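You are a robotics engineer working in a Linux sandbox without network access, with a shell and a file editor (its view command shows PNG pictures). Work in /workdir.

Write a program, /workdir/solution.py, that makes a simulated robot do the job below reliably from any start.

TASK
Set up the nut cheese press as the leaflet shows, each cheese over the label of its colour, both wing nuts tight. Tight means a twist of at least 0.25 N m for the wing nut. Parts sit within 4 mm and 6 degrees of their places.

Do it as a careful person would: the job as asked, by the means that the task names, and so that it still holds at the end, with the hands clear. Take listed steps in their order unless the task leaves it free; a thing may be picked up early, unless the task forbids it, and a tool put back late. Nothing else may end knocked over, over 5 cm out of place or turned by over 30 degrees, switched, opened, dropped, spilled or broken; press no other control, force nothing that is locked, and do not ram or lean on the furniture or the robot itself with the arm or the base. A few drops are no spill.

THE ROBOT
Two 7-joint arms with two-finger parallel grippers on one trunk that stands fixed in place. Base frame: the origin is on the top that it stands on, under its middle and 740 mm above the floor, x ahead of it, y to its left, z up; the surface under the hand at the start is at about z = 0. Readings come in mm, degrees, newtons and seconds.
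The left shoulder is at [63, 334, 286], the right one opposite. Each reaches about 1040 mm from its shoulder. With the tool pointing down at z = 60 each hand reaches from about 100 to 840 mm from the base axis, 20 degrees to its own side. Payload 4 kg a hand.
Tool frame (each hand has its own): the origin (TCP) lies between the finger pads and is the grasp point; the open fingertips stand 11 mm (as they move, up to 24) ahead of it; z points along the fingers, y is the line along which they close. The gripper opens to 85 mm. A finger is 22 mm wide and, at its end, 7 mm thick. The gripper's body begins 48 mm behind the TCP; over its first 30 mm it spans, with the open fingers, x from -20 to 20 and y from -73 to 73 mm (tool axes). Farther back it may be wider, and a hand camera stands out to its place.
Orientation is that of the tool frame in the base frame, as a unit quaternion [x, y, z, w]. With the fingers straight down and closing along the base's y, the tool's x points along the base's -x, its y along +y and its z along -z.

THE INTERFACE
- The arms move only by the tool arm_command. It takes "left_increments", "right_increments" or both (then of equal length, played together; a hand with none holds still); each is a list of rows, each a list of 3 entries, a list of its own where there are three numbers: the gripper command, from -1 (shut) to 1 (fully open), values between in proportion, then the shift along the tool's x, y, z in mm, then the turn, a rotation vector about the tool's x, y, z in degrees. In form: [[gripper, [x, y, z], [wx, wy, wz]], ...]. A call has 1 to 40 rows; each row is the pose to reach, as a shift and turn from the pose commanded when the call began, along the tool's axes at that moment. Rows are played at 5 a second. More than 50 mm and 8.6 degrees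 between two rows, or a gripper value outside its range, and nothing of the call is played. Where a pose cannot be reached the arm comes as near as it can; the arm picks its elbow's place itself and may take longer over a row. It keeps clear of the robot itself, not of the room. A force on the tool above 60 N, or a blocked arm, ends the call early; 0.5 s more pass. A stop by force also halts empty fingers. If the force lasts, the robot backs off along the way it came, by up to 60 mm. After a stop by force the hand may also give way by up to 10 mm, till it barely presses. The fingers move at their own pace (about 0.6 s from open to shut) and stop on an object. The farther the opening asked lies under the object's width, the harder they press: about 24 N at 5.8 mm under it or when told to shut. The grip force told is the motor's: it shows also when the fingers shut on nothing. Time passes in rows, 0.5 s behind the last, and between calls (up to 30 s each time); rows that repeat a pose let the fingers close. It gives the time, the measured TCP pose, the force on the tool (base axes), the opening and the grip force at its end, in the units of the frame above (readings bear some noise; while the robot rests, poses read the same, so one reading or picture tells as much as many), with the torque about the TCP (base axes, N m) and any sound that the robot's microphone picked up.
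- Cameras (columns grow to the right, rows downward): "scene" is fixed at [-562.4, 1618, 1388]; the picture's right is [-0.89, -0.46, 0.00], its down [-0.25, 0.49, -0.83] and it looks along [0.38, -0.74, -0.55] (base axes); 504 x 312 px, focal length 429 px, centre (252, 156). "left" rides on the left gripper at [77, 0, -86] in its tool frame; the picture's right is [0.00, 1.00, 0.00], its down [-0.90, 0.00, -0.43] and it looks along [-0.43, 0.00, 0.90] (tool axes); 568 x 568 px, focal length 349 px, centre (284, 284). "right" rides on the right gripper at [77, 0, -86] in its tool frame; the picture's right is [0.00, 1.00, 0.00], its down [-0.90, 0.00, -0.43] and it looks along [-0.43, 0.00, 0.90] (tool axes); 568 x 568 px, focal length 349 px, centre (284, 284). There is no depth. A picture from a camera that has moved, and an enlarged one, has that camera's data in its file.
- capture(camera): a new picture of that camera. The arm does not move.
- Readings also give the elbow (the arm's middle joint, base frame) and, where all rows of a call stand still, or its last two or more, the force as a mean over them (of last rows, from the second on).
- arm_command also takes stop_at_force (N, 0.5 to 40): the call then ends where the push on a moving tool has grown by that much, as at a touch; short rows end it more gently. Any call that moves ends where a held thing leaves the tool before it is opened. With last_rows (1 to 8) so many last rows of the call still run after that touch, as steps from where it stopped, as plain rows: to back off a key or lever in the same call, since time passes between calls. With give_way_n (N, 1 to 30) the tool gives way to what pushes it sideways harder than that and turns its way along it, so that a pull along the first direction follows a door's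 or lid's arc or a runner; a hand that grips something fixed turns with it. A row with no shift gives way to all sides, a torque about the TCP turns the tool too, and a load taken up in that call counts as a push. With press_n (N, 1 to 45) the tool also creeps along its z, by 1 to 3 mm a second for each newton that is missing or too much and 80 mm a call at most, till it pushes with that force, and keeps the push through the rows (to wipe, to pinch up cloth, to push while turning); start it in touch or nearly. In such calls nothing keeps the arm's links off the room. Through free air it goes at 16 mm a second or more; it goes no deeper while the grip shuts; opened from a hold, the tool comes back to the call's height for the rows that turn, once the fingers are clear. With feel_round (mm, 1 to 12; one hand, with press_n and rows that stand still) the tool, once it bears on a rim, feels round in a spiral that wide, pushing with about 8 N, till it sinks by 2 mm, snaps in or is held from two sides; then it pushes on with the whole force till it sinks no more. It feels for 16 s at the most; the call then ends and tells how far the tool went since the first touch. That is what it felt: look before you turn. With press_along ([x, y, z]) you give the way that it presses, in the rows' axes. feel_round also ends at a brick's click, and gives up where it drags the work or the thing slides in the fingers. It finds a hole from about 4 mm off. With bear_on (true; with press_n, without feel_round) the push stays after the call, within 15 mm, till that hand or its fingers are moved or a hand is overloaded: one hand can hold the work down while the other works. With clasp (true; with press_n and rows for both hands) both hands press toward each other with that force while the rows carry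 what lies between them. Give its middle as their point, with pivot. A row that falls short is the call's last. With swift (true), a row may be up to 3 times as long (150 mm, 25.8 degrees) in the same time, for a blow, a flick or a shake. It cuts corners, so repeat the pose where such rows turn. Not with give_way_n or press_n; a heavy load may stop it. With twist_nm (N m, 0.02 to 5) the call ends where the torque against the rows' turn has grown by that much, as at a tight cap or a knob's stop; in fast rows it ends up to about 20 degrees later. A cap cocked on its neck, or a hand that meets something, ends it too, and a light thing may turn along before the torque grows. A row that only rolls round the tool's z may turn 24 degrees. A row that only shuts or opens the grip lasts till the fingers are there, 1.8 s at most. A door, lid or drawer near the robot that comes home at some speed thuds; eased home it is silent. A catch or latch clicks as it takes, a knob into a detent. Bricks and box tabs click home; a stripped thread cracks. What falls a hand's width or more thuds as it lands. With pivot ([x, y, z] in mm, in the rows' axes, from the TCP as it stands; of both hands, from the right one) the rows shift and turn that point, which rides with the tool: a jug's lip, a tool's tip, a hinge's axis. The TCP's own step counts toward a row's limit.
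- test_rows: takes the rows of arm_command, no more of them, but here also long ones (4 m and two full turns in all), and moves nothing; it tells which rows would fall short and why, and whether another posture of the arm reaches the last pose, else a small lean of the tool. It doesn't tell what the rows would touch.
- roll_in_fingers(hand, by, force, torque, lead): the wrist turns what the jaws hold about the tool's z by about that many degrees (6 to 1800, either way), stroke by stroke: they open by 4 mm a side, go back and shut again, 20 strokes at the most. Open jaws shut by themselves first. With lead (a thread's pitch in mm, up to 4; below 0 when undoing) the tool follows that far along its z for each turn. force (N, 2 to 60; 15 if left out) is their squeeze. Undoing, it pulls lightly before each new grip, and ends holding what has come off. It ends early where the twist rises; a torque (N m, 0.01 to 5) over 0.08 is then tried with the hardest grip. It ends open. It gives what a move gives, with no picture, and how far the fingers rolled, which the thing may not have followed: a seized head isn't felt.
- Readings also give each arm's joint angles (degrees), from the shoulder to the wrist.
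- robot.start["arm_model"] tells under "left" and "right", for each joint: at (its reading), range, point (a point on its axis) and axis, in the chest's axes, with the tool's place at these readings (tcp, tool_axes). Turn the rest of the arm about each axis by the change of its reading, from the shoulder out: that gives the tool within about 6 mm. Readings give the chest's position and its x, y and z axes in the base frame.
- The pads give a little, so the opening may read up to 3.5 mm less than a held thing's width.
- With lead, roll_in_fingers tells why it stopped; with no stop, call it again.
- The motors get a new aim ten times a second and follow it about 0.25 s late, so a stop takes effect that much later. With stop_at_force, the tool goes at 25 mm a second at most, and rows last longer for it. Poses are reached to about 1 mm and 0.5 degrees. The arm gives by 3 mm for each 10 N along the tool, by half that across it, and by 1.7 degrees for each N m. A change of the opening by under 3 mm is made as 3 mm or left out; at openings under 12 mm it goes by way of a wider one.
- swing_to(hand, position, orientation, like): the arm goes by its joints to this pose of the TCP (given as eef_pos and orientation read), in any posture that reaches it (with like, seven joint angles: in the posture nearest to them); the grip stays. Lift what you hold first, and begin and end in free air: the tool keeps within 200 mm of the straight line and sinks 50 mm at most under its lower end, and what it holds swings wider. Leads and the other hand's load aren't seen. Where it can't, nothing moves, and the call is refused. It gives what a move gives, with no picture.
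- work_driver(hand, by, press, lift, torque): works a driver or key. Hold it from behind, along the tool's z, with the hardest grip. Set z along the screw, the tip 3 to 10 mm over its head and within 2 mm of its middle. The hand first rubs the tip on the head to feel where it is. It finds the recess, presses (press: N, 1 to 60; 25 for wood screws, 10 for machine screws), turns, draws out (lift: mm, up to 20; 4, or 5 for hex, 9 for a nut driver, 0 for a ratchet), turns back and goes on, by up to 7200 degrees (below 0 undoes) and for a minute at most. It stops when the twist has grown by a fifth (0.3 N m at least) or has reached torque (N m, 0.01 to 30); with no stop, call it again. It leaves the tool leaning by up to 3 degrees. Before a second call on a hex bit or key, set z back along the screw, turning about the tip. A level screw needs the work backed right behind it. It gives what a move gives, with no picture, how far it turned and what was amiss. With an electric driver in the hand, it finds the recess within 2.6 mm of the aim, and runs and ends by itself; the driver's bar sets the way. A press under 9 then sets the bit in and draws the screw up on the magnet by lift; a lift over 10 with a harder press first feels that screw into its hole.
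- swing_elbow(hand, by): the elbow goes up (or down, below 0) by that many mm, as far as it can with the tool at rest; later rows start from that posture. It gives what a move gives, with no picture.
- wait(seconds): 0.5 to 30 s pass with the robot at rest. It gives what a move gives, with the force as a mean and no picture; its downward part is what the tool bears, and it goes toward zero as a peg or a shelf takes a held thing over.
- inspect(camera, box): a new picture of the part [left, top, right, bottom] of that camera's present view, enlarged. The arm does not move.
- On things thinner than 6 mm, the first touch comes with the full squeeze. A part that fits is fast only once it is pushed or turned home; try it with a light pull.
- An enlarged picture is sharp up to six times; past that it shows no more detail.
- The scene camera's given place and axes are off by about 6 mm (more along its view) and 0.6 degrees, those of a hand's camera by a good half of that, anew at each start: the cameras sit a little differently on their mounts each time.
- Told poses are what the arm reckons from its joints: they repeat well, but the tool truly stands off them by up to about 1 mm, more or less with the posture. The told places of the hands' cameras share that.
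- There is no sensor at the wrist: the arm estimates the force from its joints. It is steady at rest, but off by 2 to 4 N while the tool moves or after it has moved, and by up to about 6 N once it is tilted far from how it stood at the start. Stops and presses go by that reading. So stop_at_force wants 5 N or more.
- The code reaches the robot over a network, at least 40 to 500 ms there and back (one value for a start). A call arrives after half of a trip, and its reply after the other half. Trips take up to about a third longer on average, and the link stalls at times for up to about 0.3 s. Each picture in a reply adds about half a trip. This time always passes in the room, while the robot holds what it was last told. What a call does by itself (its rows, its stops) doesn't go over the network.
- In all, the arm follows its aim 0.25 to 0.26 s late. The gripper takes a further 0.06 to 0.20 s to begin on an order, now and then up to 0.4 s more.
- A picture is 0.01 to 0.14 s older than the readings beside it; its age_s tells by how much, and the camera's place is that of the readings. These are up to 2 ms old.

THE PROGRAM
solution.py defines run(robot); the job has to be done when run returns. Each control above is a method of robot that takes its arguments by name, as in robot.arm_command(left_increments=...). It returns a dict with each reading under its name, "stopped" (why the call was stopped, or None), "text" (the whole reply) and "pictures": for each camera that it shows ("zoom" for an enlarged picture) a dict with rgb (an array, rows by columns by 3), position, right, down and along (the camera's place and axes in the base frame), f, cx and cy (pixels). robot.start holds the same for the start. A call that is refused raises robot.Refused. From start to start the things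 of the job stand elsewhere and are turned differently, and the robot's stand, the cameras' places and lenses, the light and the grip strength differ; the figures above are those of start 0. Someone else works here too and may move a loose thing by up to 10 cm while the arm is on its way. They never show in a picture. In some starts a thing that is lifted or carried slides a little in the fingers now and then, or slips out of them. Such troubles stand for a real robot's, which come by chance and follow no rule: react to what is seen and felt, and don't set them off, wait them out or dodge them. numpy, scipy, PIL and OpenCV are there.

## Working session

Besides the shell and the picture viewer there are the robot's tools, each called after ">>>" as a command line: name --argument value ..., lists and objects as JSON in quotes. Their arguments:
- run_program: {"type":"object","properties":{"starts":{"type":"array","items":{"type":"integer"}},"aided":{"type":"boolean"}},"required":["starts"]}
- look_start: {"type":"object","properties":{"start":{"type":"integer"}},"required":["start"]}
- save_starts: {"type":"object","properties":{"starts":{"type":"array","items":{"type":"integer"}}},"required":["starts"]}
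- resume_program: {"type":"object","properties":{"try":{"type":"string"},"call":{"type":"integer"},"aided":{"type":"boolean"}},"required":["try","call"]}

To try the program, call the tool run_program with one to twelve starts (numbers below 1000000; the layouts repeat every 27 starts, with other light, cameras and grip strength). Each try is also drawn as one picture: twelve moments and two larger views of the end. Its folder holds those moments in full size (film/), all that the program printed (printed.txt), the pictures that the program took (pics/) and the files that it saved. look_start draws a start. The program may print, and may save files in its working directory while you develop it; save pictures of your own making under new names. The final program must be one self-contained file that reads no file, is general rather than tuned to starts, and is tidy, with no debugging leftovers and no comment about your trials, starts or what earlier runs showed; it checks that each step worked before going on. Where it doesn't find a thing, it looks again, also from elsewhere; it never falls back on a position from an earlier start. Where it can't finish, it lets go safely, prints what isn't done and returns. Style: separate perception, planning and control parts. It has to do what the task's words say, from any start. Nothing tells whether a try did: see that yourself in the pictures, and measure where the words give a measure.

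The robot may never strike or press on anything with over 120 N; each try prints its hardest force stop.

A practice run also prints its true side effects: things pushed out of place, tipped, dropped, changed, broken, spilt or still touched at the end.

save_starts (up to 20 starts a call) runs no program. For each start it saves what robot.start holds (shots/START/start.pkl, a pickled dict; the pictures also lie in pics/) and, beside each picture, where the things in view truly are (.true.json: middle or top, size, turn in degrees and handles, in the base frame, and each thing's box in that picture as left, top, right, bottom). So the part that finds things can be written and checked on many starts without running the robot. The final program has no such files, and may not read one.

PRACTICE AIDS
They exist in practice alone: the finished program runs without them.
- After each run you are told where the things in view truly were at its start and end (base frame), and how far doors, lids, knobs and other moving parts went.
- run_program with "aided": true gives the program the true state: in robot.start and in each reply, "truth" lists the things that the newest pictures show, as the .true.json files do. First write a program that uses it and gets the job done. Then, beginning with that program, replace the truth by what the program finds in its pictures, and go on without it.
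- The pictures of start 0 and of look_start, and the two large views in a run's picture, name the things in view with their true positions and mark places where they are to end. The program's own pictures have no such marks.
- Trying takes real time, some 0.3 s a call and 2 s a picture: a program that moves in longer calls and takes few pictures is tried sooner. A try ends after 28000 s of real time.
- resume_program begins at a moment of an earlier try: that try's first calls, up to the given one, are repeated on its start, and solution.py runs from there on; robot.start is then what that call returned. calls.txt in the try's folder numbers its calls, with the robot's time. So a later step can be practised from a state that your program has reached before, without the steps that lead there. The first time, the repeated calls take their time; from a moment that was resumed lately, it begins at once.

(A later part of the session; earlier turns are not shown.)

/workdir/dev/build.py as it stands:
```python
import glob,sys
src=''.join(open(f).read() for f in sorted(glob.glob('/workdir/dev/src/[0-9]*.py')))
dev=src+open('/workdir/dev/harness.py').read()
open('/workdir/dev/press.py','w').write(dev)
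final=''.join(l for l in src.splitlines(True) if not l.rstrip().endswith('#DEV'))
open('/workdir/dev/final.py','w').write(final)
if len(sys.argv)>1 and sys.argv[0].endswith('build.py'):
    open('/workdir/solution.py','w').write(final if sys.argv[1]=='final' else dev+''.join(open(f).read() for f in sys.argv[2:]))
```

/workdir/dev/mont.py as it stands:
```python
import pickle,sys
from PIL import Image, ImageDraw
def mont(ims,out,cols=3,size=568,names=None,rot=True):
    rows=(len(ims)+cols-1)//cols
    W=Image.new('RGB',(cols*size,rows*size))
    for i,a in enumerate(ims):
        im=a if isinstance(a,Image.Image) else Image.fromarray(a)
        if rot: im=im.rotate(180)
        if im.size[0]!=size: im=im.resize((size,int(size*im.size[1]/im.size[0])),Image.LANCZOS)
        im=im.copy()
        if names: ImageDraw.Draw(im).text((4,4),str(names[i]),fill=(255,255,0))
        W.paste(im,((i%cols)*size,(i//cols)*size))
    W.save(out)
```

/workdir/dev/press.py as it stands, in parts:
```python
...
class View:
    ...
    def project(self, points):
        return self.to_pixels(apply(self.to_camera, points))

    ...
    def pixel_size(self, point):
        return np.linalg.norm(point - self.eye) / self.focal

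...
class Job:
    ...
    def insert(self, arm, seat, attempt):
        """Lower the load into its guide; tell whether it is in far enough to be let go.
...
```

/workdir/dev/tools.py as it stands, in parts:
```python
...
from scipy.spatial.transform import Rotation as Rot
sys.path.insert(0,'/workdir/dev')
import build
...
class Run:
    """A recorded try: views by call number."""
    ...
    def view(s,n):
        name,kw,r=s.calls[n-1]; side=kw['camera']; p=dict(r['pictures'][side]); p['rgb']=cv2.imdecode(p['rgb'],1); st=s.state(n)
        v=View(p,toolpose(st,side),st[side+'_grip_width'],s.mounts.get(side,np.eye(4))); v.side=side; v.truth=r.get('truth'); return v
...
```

```bash
cd /workdir; awk '/===== cheese/{c++} c==1' runs/037_start107/log.txt | grep -v "peak\| find \|fallen" | cut -c1-215 | head -130
```

```text
#97 ===== cheese
#97 grasp cheese 4.81 [ 269.77 -235.78   35.83  210.     -6.     10.39]
#98    r t=201.9 n=10 [ 269.1 -235.6   95.5  209.8   -6.1   10.1] e [-0.67  0.18 -0.33] [-0.2 -0.3 -0.1] w 58.40 0.10 F [ 3.5 -0.1 -0.6] Tz 0.02 sw -11 q7 -13 
#99 follow cheese 0.76 [ 265.31 -238.05    4.  ] [-0.4   0.07  0.  ]  0.00
#100    r t=203.3 n=1 [ 269.8 -235.8   62.1  210.3   -6.2   10.6] e [-0.24  0.09 -0.07] [-0.1  0.2  0.2] w 58.40 0.00 F [ 1.6  0.6 -0.2] Tz 0.04 sw -12 q7 -16 
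#101    r t=205.2 n=6 [ 269.4 -236.2   35.4  210.3   -6.2   10.5] e [-0.22 -0.4  -0.5 ] [-0.1  0.1  0.2] w 58.00 0.10 F [ 2.6 -0.9  0.8] Tz 0.10 sw -11 q7 -19 stop_at_force
#102    r t=206.4 n=1 [ 269.2 -236.3   35.9  210.3   -6.2   10.5] e [-0.42 -0.5  -0.  ] [-0.1  0.1  0.2] w 41.60 4.60 F [ 2.1 -1.4  1.7] Tz -0.02 sw -11 q7 -19 
#103    l t=209.9 n=12 [419.5 380.2 229.2 125.5   0.1   0.2] e [-0.5  0.2 -0.8] [ 0.1  0.2 -0. ] w 60.80 0.00 F [ 1.1 -1.   1.3] Tz -0.19 sw -6 q7 70 
#104    r t=214.7 n=14 [379.6 -74.3 128.5 231.1  -9.6   7.8] e [-0.72 -0.48  0.3 ] [-0.1  0.2  0.1] w 41.60 4.40 F [ 1.3 -0.5 -0.4] Tz -0.09 sw -19 q7 -7 
#105 elbow -14.78
#106 held cheese 0.54 [-1.98  0.06  4.08] [-4.53  7.75 -0.01] 
#106 follow slab 0.73 [371.37 -12.07   0.  ] [ 0.19 -0.13  0.  ]  95.33
#106 follow mould 0.68 [377.74 -77.87  31.3 ] [ 0.29 -0.59  0.  ]  95.33
#107    r t=219.3 n=4 [379.  -75.4 132.6 230.7  -2.6   1.8] e [-0.56 -0.54  0.02] [-0.2 -0.2  0.1] w 41.60 4.50 F [ 2.2 -0.6  0.6] Tz -0.07 sw -14 q7 -3 
#108 held cheese 0.55 [-0.79  0.18  0.91] [-0.15  0.25 -0.  ] 
#108 follow slab 0.72 [371.46 -12.43   0.  ] [ 0.   -0.19  0.  ]  95.35
#108 follow mould 0.69 [377.76 -78.33  31.3 ] [ 0.19 -0.68  0.  ]  95.35
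#109    r t=222.0 n=1 [379.3 -74.4 121.2 230.7  -2.7   1.9] e [-1.23 -0.59 -0.23] [-0.2 -0.1  0.1] w 41.60 4.40 F [ 2.1 -0.8  0.3] Tz 0.11 sw -14 q7 -4 
#109 entry [  0.73   0.09 -46.76] 74.94
#110    r t=223.5 n=4 [381.  -74.1 103.4 230.7  -2.7   1.9] e [-0.26 -0.38 -0.6 ] [-0.2 -0.1  0.1] w 41.60 3.60 F [ 1.4 -0.4  0.5] Tz 0.07 sw -14 q7 -4 stop_at_force
#110 seat cheese [-0.97 -0.21  0.38] [ 1.4 -0.4  0.5]
#111    r t=225.3 n=4 [380.2 -73.5 158.8 230.7  -2.6   1.8] e [-1.06  0.22 -0.2 ] [-0.2 -0.2  0.1] w 50.00 0.00 F [ 1.2 -0.3 -1.8] Tz -0.02 sw -13 q7 -2 
#112 check cheese 0.31 [-0.85 -0.76  0.76] 0.40 
#113    r t=227.8 n=4 [390.3 -56.  176.1 240.    0.   -0.3] e [-0.82 -0.1   0.01] [ 0.  -0.3  0. ] w 85.20 0.00 F [ 2.2 -0.8 -1.1] Tz 0.19 sw -14 q7 6 
#115    r t=232.7 n=20 [390.9 -99.6 175.8 120.    0.   -0.2] e [-0.22 -0.4  -0.29] [ 0.  -0.2 -0. ] w 85.20 0.00 F [2.9 0.9 0.7] Tz 0.10 sw -0 q7 -94 
#116 check cheese 0.28 [ 0.23  0.16 -2.14] 0.58 
#116 sought cheese 0.47 [377.63 -76.4   79.35] 15.15 
#116 grasp cheese 7.14 [379.85 -75.44 104.02  72.75  -1.17   4.83]
#117    r t=265.4 n=9 [379.6 -75.4 164.1  73.   -1.5   4.9] e [-0.25  0.04  0.08] [-0.3  0.1  0.2] w 58.00 0.00 F [2.4 0.1 0.5] Tz 0.11 sw 5 q7 -137 
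#118 follow cheese 0.55 [375.94 -82.77  76.  ] [ 0.03 -3.75  8.23]  3.41
#118 grasp cheese 0.15 [375.94 -82.77 106.04  78.41  -0.     0.  ]
#119    r t=269.6 n=3 [375.6 -82.5 166.3  78.6   0.1  -0.2] e [-0.34  0.27  0.26] [ 0.1 -0.2  0.1] w 58.00 0.10 F [ 3.1  0.  -0.3] Tz 0.03 sw 4 q7 -134 
#120 follow cheese 0.51 [375.68 -83.19  76.  ] [-0.26 -0.41  0.  ]  3.41
#121    r t=271.0 n=1 [375.9 -84.5 131.3  78.4   0.1  -0.1] e [-0.11 -1.04 -0.48] [ 0.1 -0.1  0.1] w 58.00 0.10 F [ 2.6 -1.4  0.3] Tz 0.09 sw 4 q7 -132 
#122    r t=272.9 n=6 [375.1 -82.7 106.1  78.4   0.1  -0.3] e [-0.69 -0.56 -0.42] [ 0.1 -0.3  0.1] w 58.00 0.10 F [ 4.5 -0.3 -0.2] Tz 0.21 sw 4 q7 -132 stop_at_force
#123    r t=274.1 n=1 [375.  -82.7 105.9  78.4   0.1  -0.3] e [-0.79 -0.56 -0.62] [ 0.1 -0.3  0.1] w 42.00 6.10 F [ 4.4 -0.3 -0.1] Tz 0.20 sw 4 q7 -132 
#124    r t=275.6 n=3 [377.3 -78.  126.5  80.2   0.1  -0.2] e [-0.31 -0.49  0.3 ] [ 0.1  0.1 -0.2] w 42.00 5.20 F [ 2.   0.7 -0.4] Tz -0.10 sw 4 q7 -131 
#125 held cheese 0.39 [-3.17 -0.93  7.3 ] [13.56 -9.95 -0.16] 
#125 follow slab 0.75 [371.79 -12.49   0.  ] [0.27 0.15 0.  ]  95.38
#125 follow mould 0.64 [377.85 -79.35  31.3 ] [-0.08 -1.65  0.  ]  95.38
#126    r t=282.4 n=1 [377.8 -78.6 113.6  80.    0.2  -0.3] e [-0.43 -0.85 -0.31] [ 0.2 -0.  -0.3] w 42.00 5.60 F [2.8 0.  0.3] Tz 0.15 sw 4 q7 -131 
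#126 entry [  0.07   0.31 -46.4 ] -89.66
#127    r t=283.6 n=3 [378.1 -78.2 105.3  80.    0.2  -0.3] e [-0.2  -0.76  1.59] [ 0.2 -0.  -0.3] w 42.40 5.40 F [ 1.1 -1.2  3.4] Tz 0.19 sw 4 q7 -130 stop_at_force
#127 seat cheese [-0.23 -0.09 -1.9 ] [ 1.1 -1.2  3.4]
#128    r t=285.3 n=4 [377.7 -78.4 159.1  80.6   0.3  -0.3] e [-0.6  -0.96  0.39] [ 0.2 -0.1  0.3] w 50.40 0.00 F [ 2.  -0.1  0. ] Tz 0.03 sw 4 q7 -131 
#129 check cheese 0.33 [-1.01 -0.24 -0.62] 0.44 
#130    r t=287.7 n=4 [ 377.6 -103.3  179.    90.1    0.    -0.2] e [-0.52  0.2  -0.13] [-0.  -0.2  0.1] w 85.20 0.10 F [3.3 2.  0.3] Tz -0.17 sw 3 q7 -121 
#132    r t=292.5 n=19 [399.3 -65.9 178.8 209.9  -0.2  -0.2] e [-0.47  0.1  -0.33] [-0.2 -0.2 -0.1] w 85.20 0.10 F [ 1.5 -0.2 -0.6] Tz 0.20 sw -10 q7 -17 
#133 check cheese 0.23 [-1.77 -0.63 -2.05] 0.67 
#134    r t=323.9 n=3 [398.1 -66.3 279.1 209.8  -0.1  -0.3] e [-1.67 -0.3  -0.03] [-0.1 -0.3 -0.2] w 85.20 0.00 F [ 2.7 -0.4  0.4] Tz 0.11 sw -9 q7 -15 
#136    r t=328.1 n=16 [ 376.9 -104.   279.2   89.8    0.1   -0.2] e [-1.22 -0.5   0.07] [ 0.1 -0.2 -0.2] w 85.20 0.10 F [3.9 0.8 0.3] Tz -0.07 sw -1 q7 -125 
#137 check cheese 0.35 [-1.83 -0.3   1.72] 0.39 
#137 sought cheese 0.64 [376.73 -80.45  82.33] 19.70 
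#137 grasp cheese 5.37 [376.35 -80.62 103.82  68.02   1.27  -1.35]
#138    r t=360.6 n=8 [375.1 -80.8 163.6  68.1   1.1  -1.4] e [-1.25 -0.18 -0.22] [-0.2 -0.   0.1] w 58.40 0.00 F [1.9 0.5 0.3] Tz 0.09 sw 0 q7 -148 
#139 follow cheese 0.49 [371.52 -86.07  78.8 ] [-6.87 -9.31  7.77]  8.43
#139 grasp cheese 0.37 [371.52 -86.07 108.84  83.43   0.    -0.  ]
#140    r t=363.7 n=4 [371.5 -85.9 169.   83.5   0.1  -0.2] e [-0.02  0.17  0.16] [ 0.1 -0.2  0.1] w 58.40 0.00 F [ 0.9 -0.6  0.3] Tz 0.07 sw -1 q7 -134 
#141 follow cheese 0.51 [373.59 -87.93  78.8 ] [ 2.07 -1.86  0.  ]  8.43
#142    r t=365.2 n=1 [373.2 -88.8 134.1  83.4  -0.   -0.2] e [-0.41 -0.69 -0.58] [-0.  -0.2  0. ] w 58.40 0.00 F [ 1.4 -0.8 -1.2] Tz 0.13 sw -1 q7 -134 
#143    r t=367.0 n=6 [373.3 -87.8 108.7  83.4  -0.   -0.2] e [-0.7  -0.56 -0.72] [-0.  -0.2  0. ] w 58.40 0.00 F [ 2.2  1.2 -0.8] Tz 0.20 sw -1 q7 -134 stop_at_force
#144    r t=368.1 n=1 [373.3 -87.8 109.   83.4  -0.   -0.2] e [-0.7  -0.56 -0.42] [-0.  -0.2  0. ] w 40.40 0.00 F [ 2.2  0.9 -1.4] Tz 0.04 sw -1 q7 -134 
#144 MISHAP the fingers missed the cheese
#145    r t=369.5 n=3 [372.9 -88.  139.3  83.4   0.1  -0.2] e [-1.1  -0.76 -0.12] [ 0.1 -0.2  0. ] w 50.40 0.10 F [ 2.7  1.6 -2.2] Tz 0.07 sw -2 q7 -135 
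#146    r t=371.1 n=4 [ 373.1 -113.8  180.2   90.2    0.2    0. ] e [-0.49 -0.87 -0.07] [0.2 0.  0.2] w 85.20 0.00 F [ 2.2 -0.1  0.1] Tz 0.04 sw -2 q7 -125 
#148    r t=375.9 n=19 [394.9 -75.9 179.8 210.3  -0.3  -0.1] e [-0.34 -0.47 -0.47] [-0.3 -0.1  0.3] w 85.20 0.10 F [ 2.8 -0.9  0.2] Tz 0.07 sw -15 q7 -22 
#149 check cheese 0.23 [-0.28  1.32  1.02] 1.45 
#150    r t=407.4 n=3 [394.4 -75.8 280.1 210.1  -0.2  -0.3] e [-0.84 -0.37 -0.17] [-0.2 -0.3  0.1] w 85.20 0.10 F [ 0.1 -0.5 -0.8] Tz -0.11 sw -13 q7 -18 
#152    r t=411.6 n=16 [ 372.8 -113.1  280.    90.    -0.1   -0.1] e [-0.79 -0.17 -0.27] [-0.1 -0.1  0. ] w 85.20 0.00 F [ 2.6 -0.4 -0.9] Tz 0.09 sw -4 q7 -127 
#153 check cheese 0.32 [-1.82  0.14  0.08] 0.46 
#153 sought cheese 0.63 [374.83 -80.02  82.59] 25.75 
#153 grasp cheese 31.19 [369.   -83.68 106.4  247.54   7.54 -13.22]
#154    r t=447.6 n=26 [368.2 -84.1 166.  247.4   7.5 -13.3] e [-0.8  -0.42 -0.4 ] [-0.  -0.  -0.2] w 58.40 0.00 F [ 2.5 -0.7 -0.1] Tz 0.16 sw -9 q7 6 
#155 follow cheese 0.57 [377.48 -73.04  78.8 ] [-0.91  3.18  7.02]  22.43
#155 stray plunger 0.29 
#156    r t=453.1 n=10 [ 355.1 -302.7  158.   240.3   -0.2   -0.1] e [-0.26 -0.81  0.07] [-0.2 -0.1  0.3] w 85.20 0.20 F [ 2.8 -0.9  0.6] Tz 0.16 sw -7 q7 47 
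#158    r t=457.4 n=16 [ 355.3 -345.4  157.7  119.8    0.1   -0.3] e [-0.06 -0.21 -0.23] [ 0.1 -0.3 -0.2] w 85.20 0.00 F [ 2.2 -0.2  0.6] Tz 0.05 sw -1 q7 -56 
#159 sought plunger 0.72 [ 342.81 -323.66   23.8 ] 0.00 
#159 grasp cheese 0.19 [377.48 -73.04 108.84 127.43   0.    -0.  ]
#160    r t=463.6 n=12 [376.8 -73.5 168.4 127.3  -0.4  -0.1] e [-0.68 -0.46 -0.44] [-0.4 -0.1 -0.2] w 58.40 0.10 F [ 2.8 -0.5  0.5] Tz 0.27 sw -5 q7 -96 
#161 follow cheese 0.22 [376.79 -72.34  78.8 ] [-0.7   0.71  0.  ]  22.43
#161 MISHAP the cheese is not where it was
#162    r t=465.2 n=2 [376.9 -73.6 199.1 127.2  -0.2  -0.2] e [-0.58 -0.56  0.26] [-0.2 -0.2 -0.3] w 58.40 0.00 F [ 3.3 -0.9 -1.5] Tz 0.08 sw -4 q7 -95 
#163    r t=466.9 n=4 [389.7 -95.6 179.7 120.1   0.1   0.1] e [-0.28 -0.91 -0.57] [0.1 0.1 0.1] w 85.20 0.10 F [ 0.9 -0.3 -0.1] Tz 0.26 sw -4 q7 -98 
#165    r t=471.6 n=19 [389.  -51.7 179.8 240.1  -0.1  -0.2] e [-0.98 -0.31 -0.47] [-0.1 -0.2  0.1] w 85.20 0.00 F [ 1.   0.  -1.2] Tz -0.02 sw -20 q7 0 
#166 elbow -16.46
#167 check cheese 0.23 [-0.79 -1.96  0.72] 0.23 
#168    r t=504.3 n=3 [388.7 -51.8 280.2 240.    0.1  -0.4] e [-1.28 -0.41 -0.07] [ 0.1 -0.4  0. ] w 85.20 0.10 F [ 0.7  0.6 -0.1] Tz -0.09 sw -15 q7 8 
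#170    r t=508.5 n=16 [351.6 -73.3 279.5 360.    0.1  -0.2] e [-0.88 -0.26 -0.77] [ 0.1 -0.2  0. ] w 85.20 0.00 F [2.8 0.8 1. ] Tz 0.09 sw -28 q7 116 
#171 elbow -17.32
#172 check cheese 0.33 [-0.93 -1.45  0.69] 0.73 
#172 sought cheese 0.47 [371.98 -78.21  90.8 ] 0.00 
#172 grasp cheese 1.09 [371.98 -78.21 108.84 319.78   0.    -0.  ]
#173    r t=542.9 n=10 [371.4 -78.2 168.9 319.8  -0.3   0.1] e [-0.58  0.01  0.06] [-0.3  0.1 -0. ] w 58.40 0.00 F [1.7 0.7 0.9] Tz 0.07 sw -17 q7 83 
#174 follow cheese 0.44 [369.44 -74.54  78.8 ] [-2.54  3.67  0.  ]  -10.22
#174 grasp cheese 0.29 [369.44 -74.54 108.84 319.78   0.    -0.  ]
#175    r t=544.6 n=1 [368.6 -75.1 168.7 319.8  -0.3  -0. ] e [-0.84 -0.56 -0.14] [-0.3 -0.  -0. ] w 58.40 0.00 F [1.2 0.8 0.9] Tz 0.05 sw -17 q7 83 
#176 follow cheese 0.52 [369.67 -72.19  78.8 ] [0.24 2.35 0.  ]  -10.22
#177    r t=546.1 n=1 [369.9 -72.1 133.9 319.8  -0.4   0. ] e [-0.61 -0.47 -1.08] [-0.4  0.  -0. ] w 58.40 0.10 F [ 3.  -0.8 -1.4] Tz 0.10 sw -17 q7 80 
#178    r t=548.0 n=6 [369.8 -72.2 108.8 319.8  -0.3   0.1] e [-0.49 -0.47 -1.12] [-0.3  0.1 -0. ] w 58.40 0.00 F [ 0.9 -0.2  0.3] Tz 0.21 sw -17 q7 78 stop_at_force
#179    r t=549.2 n=1 [369.9 -72.3 109.  319.8  -0.4   0. ] e [-0.39 -0.57 -0.92] [-0.4  0.  -0. ] w 40.40 0.10 F [0.9 0.1 0.3] Tz 0.24 sw -18 q7 78 
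#179 MISHAP the fingers missed the cheese
#180    r t=550.9 n=3 [370.  -72.4 139.3 319.8  -0.2  -0.2] e [-0.29 -0.67 -0.62] [-0.2 -0.2 -0. ] w 50.40 0.10 F [ 1.7  0.8 -0.5] Tz -0.08 sw -17 q7 80 
#181    r t=552.5 n=4 [346.9 -59.8 179.9 330.2   0.1  -0.3] e [-1.12 -0.11 -0.37] [ 0.1 -0.3  0.2] w 85.20 0.00 F [ 0.9  0.6 -0.4] Tz -0.15 sw -18 q7 88 
#183    r t=556.7 n=16 [390.9 -59.6 179.8 210.   -0.1   0.2] e [-0.42  0.09 -0.47] [-0.1  0.2  0. ] w 85.20 0.20 F [ 0.8  0.5 -0.8] Tz 0.02 sw -5 q7 -13 
#184 check cheese 0.22 [-3.59  0.69  0.18] 0.35 
#185    r t=588.1 n=3 [390.5 -60.  280.8 210.3   0.    0. ] e [-0.82 -0.31  0.53] [ 0.  -0.   0.3] w 85.20 0.00 F [4.  0.5 0.1] Tz -0.03 sw -4 q7 -12 
#187    r t=592.4 n=16 [369.2 -97.5 279.8  89.8  -0.   -0.2] e [-0.47 -0.31 -0.47] [-0.  -0.2 -0.2] w 85.20 0.00 F [ 1.2 -1.  -0.8] Tz 0.10 sw 2 q7 -124 
#188 check cheese 0.36 [-2.41 -0.13  1.22] 0.17 
#188 sought cheese 0.63 [374.89 -79.95  82.28] 25.80 
#188 grasp cheese 41.04 [368.98 -83.53 106.08 247.13   7.37 -13.43]
#189    r t=628.4 n=26 [367.9 -83.9 165.5 247.3   7.2 -13.5] e [-1.08 -0.37 -0.58] [-0.2 -0.   0.1] w 58.40 0.20 F [1.  0.6 1.4] Tz 0.03 sw -2 q7 18 
#190 follow cheese 0.53 [377.9  -72.92  78.8 ] [-0.62  3.27  7.32]  8.98
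#190 grasp cheese 0.11 [377.9  -72.92 108.84 248.98  -0.    -0.  ]
#191    r t=632.7 n=4 [377.5 -73.4 168.6 249.3  -0.2  -0.1] e [-0.4  -0.48 -0.24] [-0.2 -0.1  0.3] w 58.40 0.00 F [1.2 0.1 1.3] Tz -0.13 sw -4 q7 27 
#192 follow cheese 0.48 [378.91 -71.06  78.8 ] [1.01 1.86 0.  ]  8.98
#193    r t=634.2 n=1 [378.7 -70.8 134.9 248.7  -0.2  -0.1] e [-0.61 -0.23 -0.18] [-0.2 -0.1  0. ] w 58.40 0.00 F [ 2.6 -0.1  1.3] Tz 0.11 sw -4 q7 26 
#194    r t=636.1 n=6 [379.3 -71.2 108.2 248.8  -0.   -0.2] e [-0.21 -0.37 -0.82] [-0.  -0.2  0.2] w 58.40 0.10 F [ 3.8 -1.4  1. ] Tz 0.21 sw -4 q7 26 stop_at_force
#195    r t=637.4 n=1 [379.3 -71.7 108.9 248.8  -0.2  -0.1] e [-0.21 -0.87 -0.12] [-0.2 -0.1  0.2] w 40.80 1.20 F [ 3.5 -1.8  3.3] Tz 0.21 sw -4 q7 26 
#196    r t=639.0 n=3 [377.4 -79.3 125.8 245.3   0.   -0.3] e [-0.24 -0.36 -0.6 ] [ 0.2 -0.1  0.1] w 40.40 0.00 F [ 2.5 -0.4  0. ] Tz -0.14 sw -4 q7 24 
#196 MISHAP the cheese slipped out
#197    r t=640.4 n=3 [377.4 -79.3 156.  245.3   0.   -0.3] e [-0.24 -0.36 -0.4 ] [ 0.2 -0.1  0.1] w 50.40 0.10 F [1.8 0.2 0.5] Tz -0.08 sw -3 q7 24 
#198    r t=642.3 n=3 [389.8 -57.1 185.2 240.    0.    0.2] e [-0.39  0.09 -0.7 ] [0.  0.2 0. ] w 85.20 0.10 F [ 2.  -1.2 -0.8] Tz -0.03 sw -3 q7 18 
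#200    r t=646.7 n=16 [352.3 -79.2 184.4 360.2  -0.2  -0.1] e [-0.39 -0.36 -1.5 ] [-0.2 -0.1  0.2] w 85.20 0.00 F [1.9 0.5 0.9] Tz -0.11 sw -15 q7 124 
#201 check cheese 0.28 [0.87 1.21 0.77] 1.19 
#202    r t=678.4 n=3 [351.8 -79.  285.1 360.    0.   -0.3] e [-0.89 -0.16 -0.8 ] [-0.  -0.3  0. ] w 85.20 0.00 F [ 3.1 -1.1 -1.4] Tz -0.24 sw -12 q7 129 
#204    r t=682.6 n=16 [389.5 -57.3 285.2 239.7  -0.3   0.1] e [-0.69 -0.11 -0.7 ] [-0.3  0.1 -0.3] w 85.20 0.00 F [1.  1.2 0.5] Tz -0.10 sw -7 q7 16 
#205 check cheese 0.39 [-0.96 -1.04  0.57] 0.72 
#205 sought cheese 0.61 [375.98 -78.89  83.17] 18.61 
#205 grasp cheese 6.69 [370.74 -78.52 107.39 248.69  -1.89 -11.82]
```

```bash
cd /workdir; tail -22 runs/037_start111/log.txt | cut -c1-220
```

```text
#369    r t=880.4 n=2 [344.8  96.  173.3 293.3  -0.3   0. ] e [ 0.5 -0.3 -0.4] [-0.  -0.  -1.3] w 52.10 0.00 F [-1.3 -0.7  0.6] Tz -0.27 sw -10 q7 50 
#370    r t=881.9 n=1 [344.5  96.1 173.4 294.1  -0.3   0. ] e [ 0.2 -0.2 -0.3] [-0.  -0.  -0.5] w 18.00 27.50 F [-1.8 -0.4  0.7] Tz 0.18 sw -10 q7 50 
#371    r t=883.4 n=11 [344.5  96.1 173.4 294.4  -0.2  -0.1] e [ 0.2 -0.2 -0.3] [ 0.  -0.1 14.8] w 18.00 28.20 F [-1.1  0.4  0.4] Tz 0.23 sw -10 q7 51 twist_nm stopped in row 4 (right hand): the torque grew by the amount
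#372    r t=885.3 n=4 [344.3  95.6 229.1 293.9  -0.2  -0. ] e [-0.2 -0.5  0.7] [ 0.1  0.1 -0.5] w 52.10 0.10 F [ 0.4  1.  -0.3] Tz -0.11 sw -10 q7 51 
#372 grasp wing nut 0.19 [ 345.8  -136.86  176.06  303.7    -0.     -0.  ]
#373    r t=887.9 n=8 [ 342.7 -137.1  236.   303.2    0.4    0. ] e [-3.1  -0.24 -0.06] [ 0.4  0.  -0.5] w 34.10 0.00 F [ 0.2  1.8 -0.1] Tz -0.32 sw -4 q7 86 
#374 follow wing nut 0.69 [ 343.63 -134.68  148.94] [-2.17  2.18  0.  ]  -55.40
#374 grasp wing nut 0.04 [ 343.63 -134.68  176.06  304.6    -0.     -0.  ]
#375    r t=889.8 n=1 [ 341.2 -134.7  235.8  304.1    0.2    0.1] e [-2.43 -0.02 -0.26] [ 0.2  0.1 -0.6] w 34.10 0.10 F [ 0.2  1.4 -0.5] Tz -0.25 sw -5 q7 86 
#376 follow wing nut 0.69 [ 343.69 -134.97  148.94] [ 0.06 -0.29  0.  ]  -55.35
#377    r t=891.7 n=1 [ 343.2 -134.8  202.8  304.5    0.2    0.1] e [-2.92  0.15  0.47] [ 0.2  0.2 -0.7] w 34.10 0.00 F [-0.1  0.5  1.1] Tz -0.15 sw -5 q7 86 
#378    r t=893.8 n=6 [ 344.  -134.6  175.2  304.5    0.2    0.1] e [-2.61  0.53 -0.39] [ 0.2  0.2 -0.7] w 34.10 0.10 F [-1.3  2.1  2.3] Tz -0.08 sw -6 q7 84 stop_at_force
#379    r t=895.0 n=1 [ 343.6 -134.9  175.1  304.5    0.2    0.1] e [-3.01  0.23 -0.49] [ 0.2  0.2 -0.7] w 17.10 28.10 F [-2.2  1.3  2.3] Tz 0.00 sw -6 q7 84 
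#379 nut [ 343.69 -134.97  148.94] -55.35 [0. 0. 0.]
#380    r t=896.8 n=13 [ 344.3 -135.3  174.9  268.5    0.1    0.1] e [-2.31 -0.17 -0.07] [  0.1  -0.1 143.3] w 18.00 27.80 F [-0.8  0.9  0.5] Tz -0.22 sw 3 q7 60 twist_nm stopped in row 5 (right hand): the torque grew by
#381    r t=898.5 n=2 [ 344.3 -135.3  174.9  268.7    0.1    0.2] e [0. 0. 0.] [0.  0.2 0.2] w 52.10 0.10 F [-1.4  1.   0.5] Tz -0.15 sw 3 q7 60 
#382    r t=899.9 n=1 [ 344.4 -135.3  174.9  268.7    0.1    0.2] e [0.1 0.  0. ] [0.  0.2 0.2] w 18.00 28.30 F [-1.1  1.1  0.4] Tz -0.12 sw 3 q7 60 
#383    r t=902.6 n=11 [ 344.3 -135.7  174.9  259.     0.1    0.1] e [ 0.  -0.4  0. ] [ 0.  -0.   5.4] w 17.70 27.60 F [1.2 0.4 0.8] Tz 0.00 sw 3 q7 51 twist_nm stopped in row 10 (right hand): the torque grew by the amou
#384    r t=904.5 n=4 [ 343.9 -135.8  230.7  259.3    0.1    0.1] e [-0.4 -0.1  0.8] [ 0.  -0.   0.3] w 51.50 0.00 F [-0.3  2.1 -0.7] Tz 0.00 sw 2 q7 49 
#385    l t=906.4 n=1 [420.2 380.5 230.1 239.6   0.1   0.1] e [0.2 0.5 0.1] [ 0.1  0.1 -0.2] w 60.10 0.10 F [ 1.2 -0.6 -0.2] Tz 0.15 sw -8 q7 -42 
#386    r t=908.8 n=7 [ 420.5 -380.3  230.   259.1    0.1    0.1] e [ 0.5 -0.3  0. ] [0.1 0.1 0.2] w 51.50 0.10 F [ 0.3  0.7 -0.6] Tz -0.04 sw 7 q7 96 
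#386 real 2091 s
```

```bash
cd /workdir; awk '/===== cheese/{c++} c==1' runs/037_start107/log.txt | grep -v "peak\| find \|fallen" | cut -c1-200 | tail -n +131 | grep -v " r t=.*n=\(1\|2\|3\|16\|19\) " | head -90; python - <<'E'
import sys; sys.path.insert(0,'/workdir/dev')
from tools import *
r=Run('037_start107'); ims=[]
for n in (106,108,112,114,116,125,129,131,133,135,137,276):
    try: v=r.view(n)
    except Exception as e: print(n,e); continue
    p=v.project(np.array([377.,-78,85])).astype(int); s=int(55/v.pixel_size(np.array([377.,-78,85])))
    im=cv2.getRectSubPix(v.rgb.astype(np.uint8),(2*s,2*s),(float(p[0]),float(p[1]))); im=cv2.resize(im,(380,380),interpolation=cv2.INTER_CUBIC); cv2.putText(im,str(n),(5,25),0,.8,(255,255,0),2); ims.append(im)
while len(ims)%4: ims.append(0*ims[0])
cv2.imwrite('/tmp/m.png',np.vstack([np.hstack(ims[k:k+4]) for k in range(0,len(ims),4)])[...,::-1])
E
```

```text
#206    r t=714.8 n=7 [370.1 -78.4 166.6 248.7  -2.2 -11.9] e [-0.64  0.12 -0.79] [-0.3 -0.1 -0. ] w 58.40 0.10 F [ 2.2 -0.6  2.7] Tz 0.14 sw -6 q7 4 
#207 follow cheese 0.53 [377.48 -74.23  76.  ] [-1.8   2.71  4.2 ]  -20.07
#207 grasp cheese 0.12 [377.48 -74.23 106.04 249.93   0.    -0.  ]
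#208    r t=719.0 n=4 [376.9 -74.6 165.1 249.9  -0.1  -0.3] e [-0.58 -0.37 -0.94] [-0.1 -0.3 -0. ] w 58.40 0.10 F [1.7 0.3 2.1] Tz 0.16 sw -8 q7 23 
#209 follow cheese 0.51 [379.45 -73.97  76.  ] [1.97 0.26 0.  ]  -20.07
#211    r t=722.5 n=6 [379.7 -72.9 105.4 249.9  -0.1  -0.3] e [-0.19  0.36 -1.42] [-0.1 -0.3 -0.1] w 58.40 0.00 F [ 1.5 -0.3  1.3] Tz 0.08 sw -9 q7 20 stop_at_force
#214 held cheese 0.44 [4.62 1.5  8.31] [11.22 -5.59  0.05] 
#214 follow slab 0.80 [371.51 -12.47   0.  ] [-0.24  0.87  0.  ]  95.33
#214 follow mould 0.68 [377.95 -79.83  31.3 ] [ 0.36 -2.15  0.  ]  95.33
#215    r t=733.0 n=5 [379.1 -78.5 134.9 245.5  -8.    9.3] e [-0.2  -0.34 -0.37] [-0.1 -0.1  0.3] w 41.20 2.90 F [ 2.4 -0.2 -0.7] Tz 0.12 sw -9 q7 19 
#216 held cheese 0.32 [-0.25  1.1   0.73] [-6.67  5.55 -0.54] 
#216 follow slab 0.73 [371.77 -12.03   0.  ] [0.03 1.79 0.  ]  95.37
#216 follow mould 0.69 [378.17 -79.61  31.3 ] [ 0.27 -2.37  0.  ]  95.37
#217 entry [  0.07   0.01 -47.13] -60.07
#218    r t=741.3 n=4 [379.6 -77.7 111.8 245.4  -8.    9.3] e [-0.15 -0.14  4.03] [-0.1 -0.1  0.1] w 40.40 0.90 F [ 1.5 -0.1 -1.2] Tz 0.06 sw -9 q7 19 stop_at_force stopped in row 3 (right hand): the 
#218 seat cheese [-0.13 -0.19 -4.28] [ 1.5 -0.1 -1.2]
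#219 MISHAP the cheese slipped out
#221    r t=745.0 n=5 [390.4 -57.5 178.7 240.   -0.1   0.1] e [-0.28 -0.54  0.42] [-0.1  0.1  0. ] w 85.20 0.10 F [1.5 0.7 1.1] Tz -0.07 sw -8 q7 14 
#224 elbow -8.15
#225 check cheese 0.26 [-1.97 -0.12  0.94] 0.66 
#229 check cheese 0.38 [ 1.12 -0.68 -1.13] 1.43 
#229 sought cheese 0.67 [377.82 -76.53  79.95] 20.04 
#229 grasp cheese 6.78 [377.89 -72.54 104.41 256.38  -8.2   -0.12]
#230    r t=814.0 n=7 [377.7 -72.7 164.1 256.3  -8.1  -0.1] e [-0.19 -0.16 -0.31] [ 0.1  0.  -0.1] w 58.40 0.10 F [ 1.1 -1.7  1. ] Tz -0.12 sw -2 q7 28 
#231 follow cheese 0.70 [375.84 -77.46  70.77] [-1.42  3.15  2.09]  -0.36
#231 grasp cheese 4.08 [377.67 -73.43 102.64 255.22  -3.68   2.36]
#233 follow cheese 0.50 [379.27 -70.05  78.8 ] [3.43 7.41 8.03]  0.36
#233 grasp cheese 0.10 [379.27 -70.05 108.84 255.36  -0.     0.  ]
#235 follow cheese 0.52 [378.61 -68.15  78.8 ] [-0.66  1.91  0.  ]  0.36
#235 stray bar 0.30 
#236    r t=822.7 n=9 [ 475.3 -300.1  157.3  270.2    0.2    0. ] e [ 0.33 -0.63 -0.55] [ 0.2 -0.   0.2] w 85.20 0.00 F [2.5 0.6 2.7] Tz 0.07 sw -2 q7 86 
#239 sought bar 0.90 [ 474.95 -324.12   23.85] 0.00 
#239 grasp cheese 0.49 [378.61 -68.15 108.84 135.36  -0.     0.  ]
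#240    r t=839.2 n=11 [378.3 -68.4 169.  135.6  -0.1  -0.3] e [-0.31 -0.25  0.16] [-0.1 -0.3  0.2] w 58.40 0.00 F [2.8 1.2 0.3] Tz 0.12 sw 13 q7 -68 
#241 follow cheese 0.29 [379.23 -71.33  78.8 ] [ 0.62 -3.19  0.  ]  0.36
#241 MISHAP the cheese is not where it was
#243    r t=842.6 n=5 [390.9 -89.9 179.6 120.   -0.   -0.3] e [-0.21 -0.1  -0.67] [-0.  -0.3 -0. ] w 85.20 0.00 F [ 1.6  1.  -1.3] Tz 0.17 sw 14 q7 -79 
#246 check cheese 0.25 [-1.79  0.72  0.51] 0.53 
#246 sought cheese 0.68 [376.73 -76.38  79.44] 20.46 
#246 grasp cheese 6.81 [378.56 -72.66 103.88 252.19  -7.58   3.91]
#247    r t=879.2 n=4 [378.7 -72.8 163.7 252.3  -7.5   3.9] e [ 0.14 -0.14 -0.18] [ 0.1 -0.   0.1] w 58.40 0.10 F [ 2.2 -0.3 -0.6] Tz 0.12 sw 1 q7 31 
#248 follow cheese 0.44 [378.51 -68.76  78.8 ] [ 3.33 11.52 10.6 ]  11.47
#248 grasp cheese 0.14 [378.51 -68.76 108.84 251.47  -0.     0.  ]
#250 follow cheese 0.51 [379.01 -68.08  78.8 ] [0.5  0.68 0.  ]  11.47
#252    r t=885.2 n=6 [378.8 -68.  109.2 251.4  -0.1  -0.1] e [-0.13 -0.09 -0.22] [-0.1 -0.1 -0. ] w 58.40 0.00 F [1.2 0.7 0.4] Tz 0.20 sw 0 q7 34 stop_at_force
#255 held cheese 0.40 [-1.17  2.12  4.41] [-20.38  -6.54  -0.23] 
#255 follow slab 0.76 [371.4  -12.18   0.  ] [-0.55  1.42  0.  ]  95.35
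#255 follow mould 0.75 [375.96 -76.65  31.3 ] [-1.55  0.74  0.  ]  95.35
#256 entry [  0.83  -0.46 -47.4 ] 89.82
#257 seat cheese [-1.44 -0.87 -2.09] [1.9 1.7 3.6]
#258    r t=897.9 n=4 [377.2 -77.3 157.8 245.5   0.3  -0.5] e [-0.26 -0.12 -0.31] [ 0.3 -0.4  0.2] w 50.40 0.10 F [ 0.9 -0.9  1.1] Tz -0.02 sw 1 q7 29 
#259 check cheese 0.29 [-0.14 -0.66 -0.85] 0.96 
#263 check cheese 0.26 [0.77 0.85 0.18] 0.17 
#263 sought cheese 0.58 [376.59 -76.36  78.11] 15.63 
#263 grasp cheese 8.72 [377.77 -74.7  102.81 235.63  -2.93   2.13]
#264    r t=940.4 n=20 [377.9 -75.  162.3 235.8  -3.    2. ] e [ 0.13 -0.3  -0.51] [-0.1 -0.1  0.2] w 58.40 0.10 F [ 1.8 -0.9  1.9] Tz 0.15 sw 2 q7 19 
#265 follow cheese 0.69 [375.52 -79.62  68.4 ] [ 0.77 -0.61  1.85]  16.35
#267    r t=944.2 n=6 [377.8 -72.9 104.1 242.6  -3.2   1.7] e [-0.26  0.14 -0.56] [-0.  -0.1 -0.1] w 58.40 0.00 F [ 2.8 -0.4  2.5] Tz 0.24 sw 2 q7 25 stop_at_force
#269    r t=947.9 n=9 [377.5 -81.3 132.2 275.2  14.    2.6] e [-0.2  -0.24 -0.46] [ 0.1 -0.2 -0. ] w 41.60 4.30 F [ 1.1  0.6 -1.2] Tz -0.02 sw -7 q7 76 
#270 held cheese 0.57 [-5.82  0.2   4.8 ] [-9.58  9.55  0.35] 
#270 follow slab 0.82 [371.78 -12.02   0.  ] [ 1.21 -0.23  0.  ]  95.34
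#270 follow mould 0.81 [376.48 -77.49  31.3 ] [-1.4  -0.25  0.  ]  95.34
#271    r t=956.1 n=29 [371.9 -73.8 137.9 140.1 -16.7 -22.5] e [ 0.25 -0.35 -0.07] [-0.1 -0.3  0.1] w 41.60 4.30 F [ 0.2 -0.6  0.2] Tz -0.25 sw 23 q7 -99 
#272 elbow 11.87
#273 held cheese 0.50 [ 3.19  0.02 -0.15] [ 5.65 -5.63 -0.21] 
#273 follow slab 0.79 [372.09 -12.34   0.  ] [ 0.92 -0.21  0.  ]  95.33
#273 follow mould 0.73 [378.13 -77.5   31.3 ] [-0.04  0.06  0.  ]  95.33
#274 entry [  0.78   0.37 -46.51] 0.18
#275    r t=961.1 n=4 [369.7 -70.5 105.7 140.2 -16.8 -22.5] e [ 0.2  -0.06 -0.22] [-0.2 -0.2  0.2] w 41.60 4.20 F [ 0.6 -2.2 -0.3] Tz -0.01 sw 13 q7 -116 stop_at_force
#275 seat cheese [-0.69 -0.14 -0.57] [ 0.6 -2.2 -0.3]
#276    r t=962.8 n=4 [369.  -70.6 160.9 140.3 -16.5 -22.5] e [-0.5  -0.16 -0.02] [ 0.  -0.2  0.2] w 50.40 0.10 F [-0.1 -1.7  0.7] Tz -0.16 sw 11 q7 -112 
#277 check cheese 0.83 [-0.87  1.38 -1.36] 0.67 
276 'camera'
```

View /tmp/m.png

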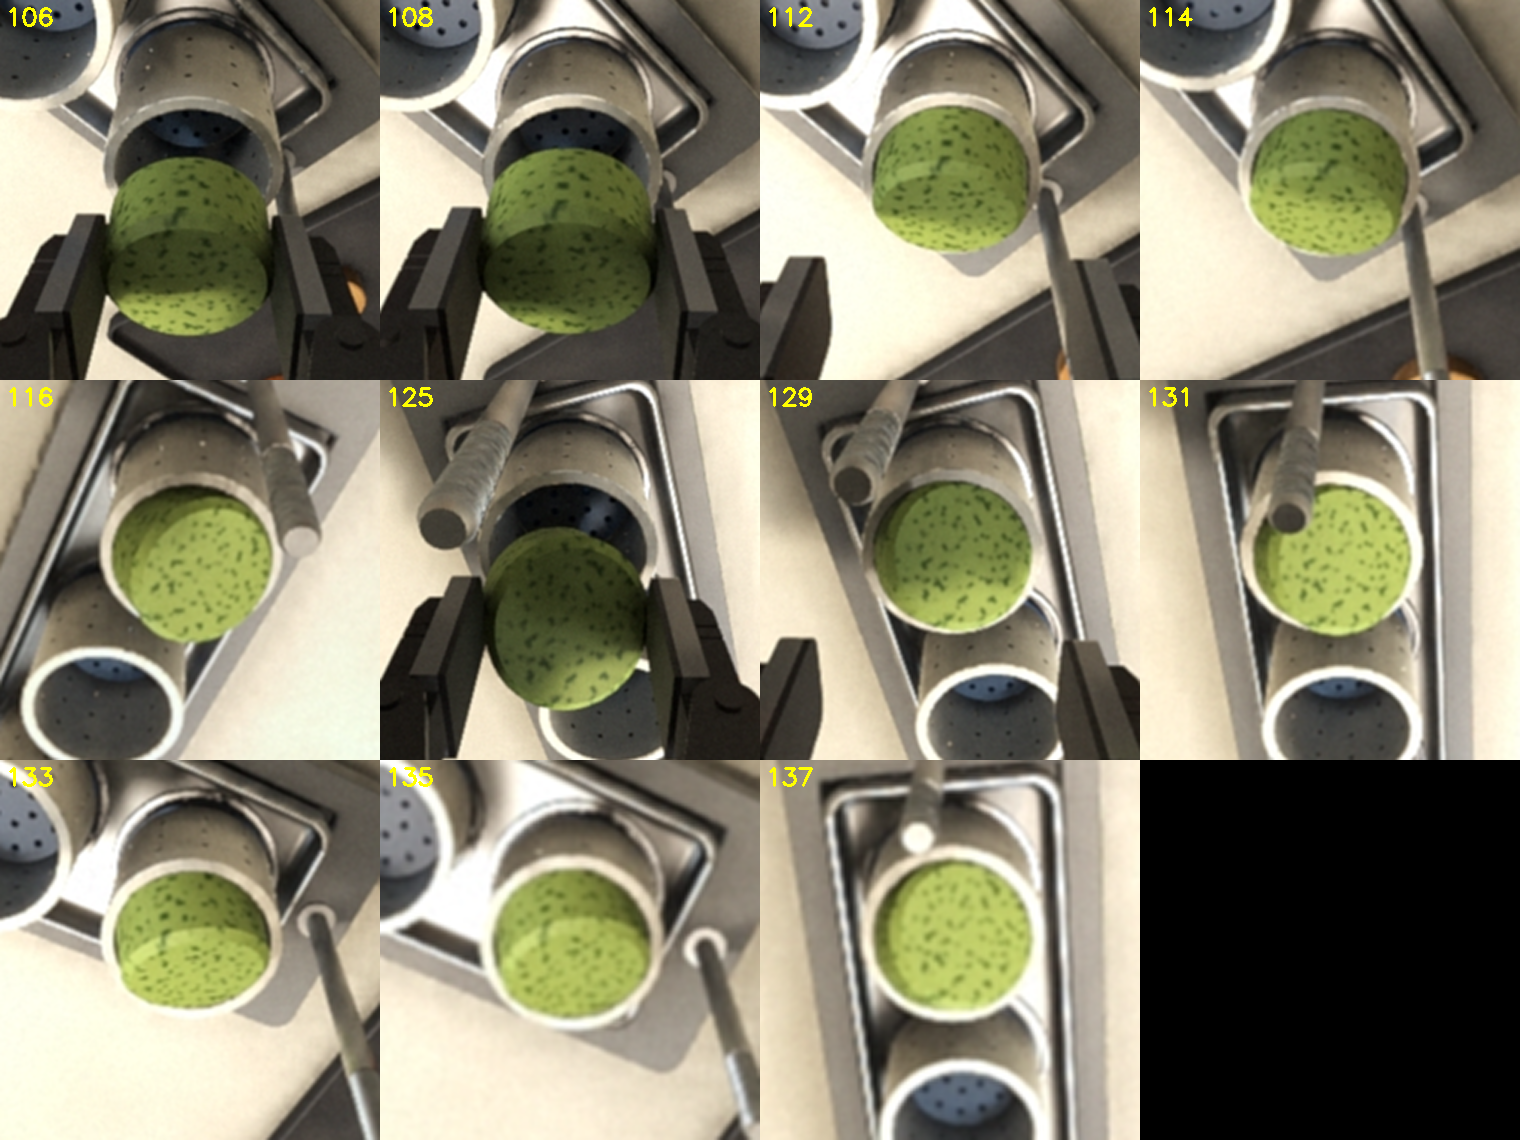

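```bash
cd /workdir; cat dev/tools.py | tail -50; grep "^#\(118\|120\|139\|141\|155\|161\|174\|190\|207\|231\|233\|248\|265\) .*fallen" runs/037_start107/log.txt | cut -c1-200
```

```text
    im=view.rgb.astype(np.uint8); o=np.zeros(2)
    if crop is not None:
        u=view.project(np.asarray(crop[0],float)); h=int(crop[1]/view.pixel_size(crop[0])*view.focal/view.focal); o=np.round(u-h); 
        im=cv2.getRectSubPix(im,(2*h,2*h),tuple((o+h-.5).tolist())); scale=(size or 600)/(2*h)
    im=cv2.resize(im,None,fx=scale,fy=scale,interpolation=cv2.INTER_CUBIC)
    for t in things:
        P,_=visible_edges(t,view,[x for x in list(things)+list(others) if x is not t])
        for u in (view.project(apply(t.pose,P))-o)*scale-.5: cv2.circle(im,tuple(np.round(u*16).astype(int).tolist()),16,(0,255,0) if t.shape.colour!='cheese' else (255,0,255),-1,cv2.LINE_AA,4)
    if hand:
        for s in view.hand.shape.solids:
            L=apply(view.to_camera,apply(view.hand.pose,s.skin(4))); L=L[L[:,2]>20]
            if len(L)>2: cv2.polylines(im,[cv2.convexHull(((view.to_pixels(L)-o)*scale).astype(np.int32))],True,(255,255,0),1)
    return im
M15={'left':rigid([-0.51,-1.15,0.4],[0.04,-0.32,0.1]),'right':rigid([-0.52,-0.31,5.18],[-0.06,0.23,-0.11])}
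KIND={'slab':SLAB,'pan':PAN,'plate':PLATE,'mould':MOULD,'nut cheese':CHEESE,'plunger':PLUNGER,'bar':BAR,'spring':SPRING}
def true_things(truth):
    out=[]
    for t in truth:
        sh=[v for k,v in KIND.items() if k in t['name']]
        if not sh: continue
        z=t['foot_top_z'][0]
        th=Thing(t['name'],sh[0],rigid((*t['centre'][:2],z),(0,0,t['yaw']))); th.true=t; out.append(th)
    return out
MF=(1.5,1.5,4,.3,.3,.3)
import re
class Run:
    """A recorded try: views by call number."""
    def __init__(s,name):
        s.dir='/workdir/runs/'+name; s.start,s.calls=pickle.load(open(s.dir+'/calls.pkl','rb')); s.log=open(s.dir+'/log.txt').read().split('\n')
        s.mounts={}
        for side,l in zip(('left','right'),[l for l in s.log if ' mount ' in l]):
            a=re.findall(r'\[([^\]]*)\]',l); s.mounts[side]=rigid(*[np.array(x.split(),float) for x in a[:2]])
    def state(s,n):
        for k in range(n-1,-1,-1):
            if 'left_eef_pos' in s.calls[k][2]: return s.calls[k][2]
        return s.start
    def view(s,n):
        name,kw,r=s.calls[n-1]; side=kw['camera']; p=dict(r['pictures'][side]); p['rgb']=cv2.imdecode(p['rgb'],1); st=s.state(n)
        v=View(p,toolpose(st,side),st[side+'_grip_width'],s.mounts.get(side,np.eye(4))); v.side=side; v.truth=r.get('truth'); return v
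    def looks(s): return [k+1 for k,c in enumerate(s.calls) if c[0]=='capture']
def _scene(s,n):
    if not hasattr(s,'states'): s.states=pickle.load(open(s.dir+'/states.pkl','rb'))
    st=s.states[n]; sc=Scene()
    def un(p):
        t=Thing(p[0],getattr(press,p[1]),p[2].copy()); t.fit,t.tint=p[3:]; return t
    sc.things=[un(p) for p in st['things']]; sc.fixtures=[un(p) for p in st['fixtures']]; sc.press=[sc.things[k] for k in st['press']]
    sc.arms=st['arms']; sc.labels=st['labels']
    sc.load=next((sc.things[a['load']] for a in st['arms'].values() if a['load'] is not None),None)
    return sc
Run.scene=_scene
#118 fallen cheese [377.63 -76.4   79.35] 0.52 [376.85 -78.09  80.25] 28.17 True flat 0.52 [375.94 -82.77  88.  ] True
#139 fallen cheese [376.73 -80.45  82.33] 0.52 [374.62 -82.1   82.57] 9.72 True flat 0.46 [371.52 -86.07  90.8 ] False
#155 fallen cheese [374.83 -80.02  82.59] 0.55 [376.43 -74.69  85.97] 21.43 True flat 0.54 [377.48 -73.04  90.8 ] False
#190 fallen cheese [374.89 -79.95  82.28] 0.52 [376.2  -75.12  82.93] 3.21 True flat 0.50 [377.9  -72.92  90.8 ] True
#207 fallen cheese [375.98 -78.89  83.17] 0.54 [378.29 -75.28  83.65] 19.16 True flat 0.51 [377.48 -74.23  88.  ] True
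#231 fallen cheese [377.82 -76.53  79.95] 0.60 [376.95 -74.3   82.29] 16.21 True flat 0.37 [380.24 -70.26  90.8 ] False
#233 fallen cheese [376.95 -74.3   82.29] 0.60 [377.43 -74.18  81.97] 14.35 True flat 0.47 [379.27 -70.05  90.8 ] False
#248 fallen cheese [376.73 -76.38  79.44] 0.60 [376.63 -74.55  81.88] 17.85 False flat 0.42 [378.51 -68.76  90.8 ] False
#265 fallen cheese [376.59 -76.36  78.11] 0.60 [376.93 -76.23  79.83] 17.82 True flat 0.49 [378.67 -71.59  88.  ] True
```

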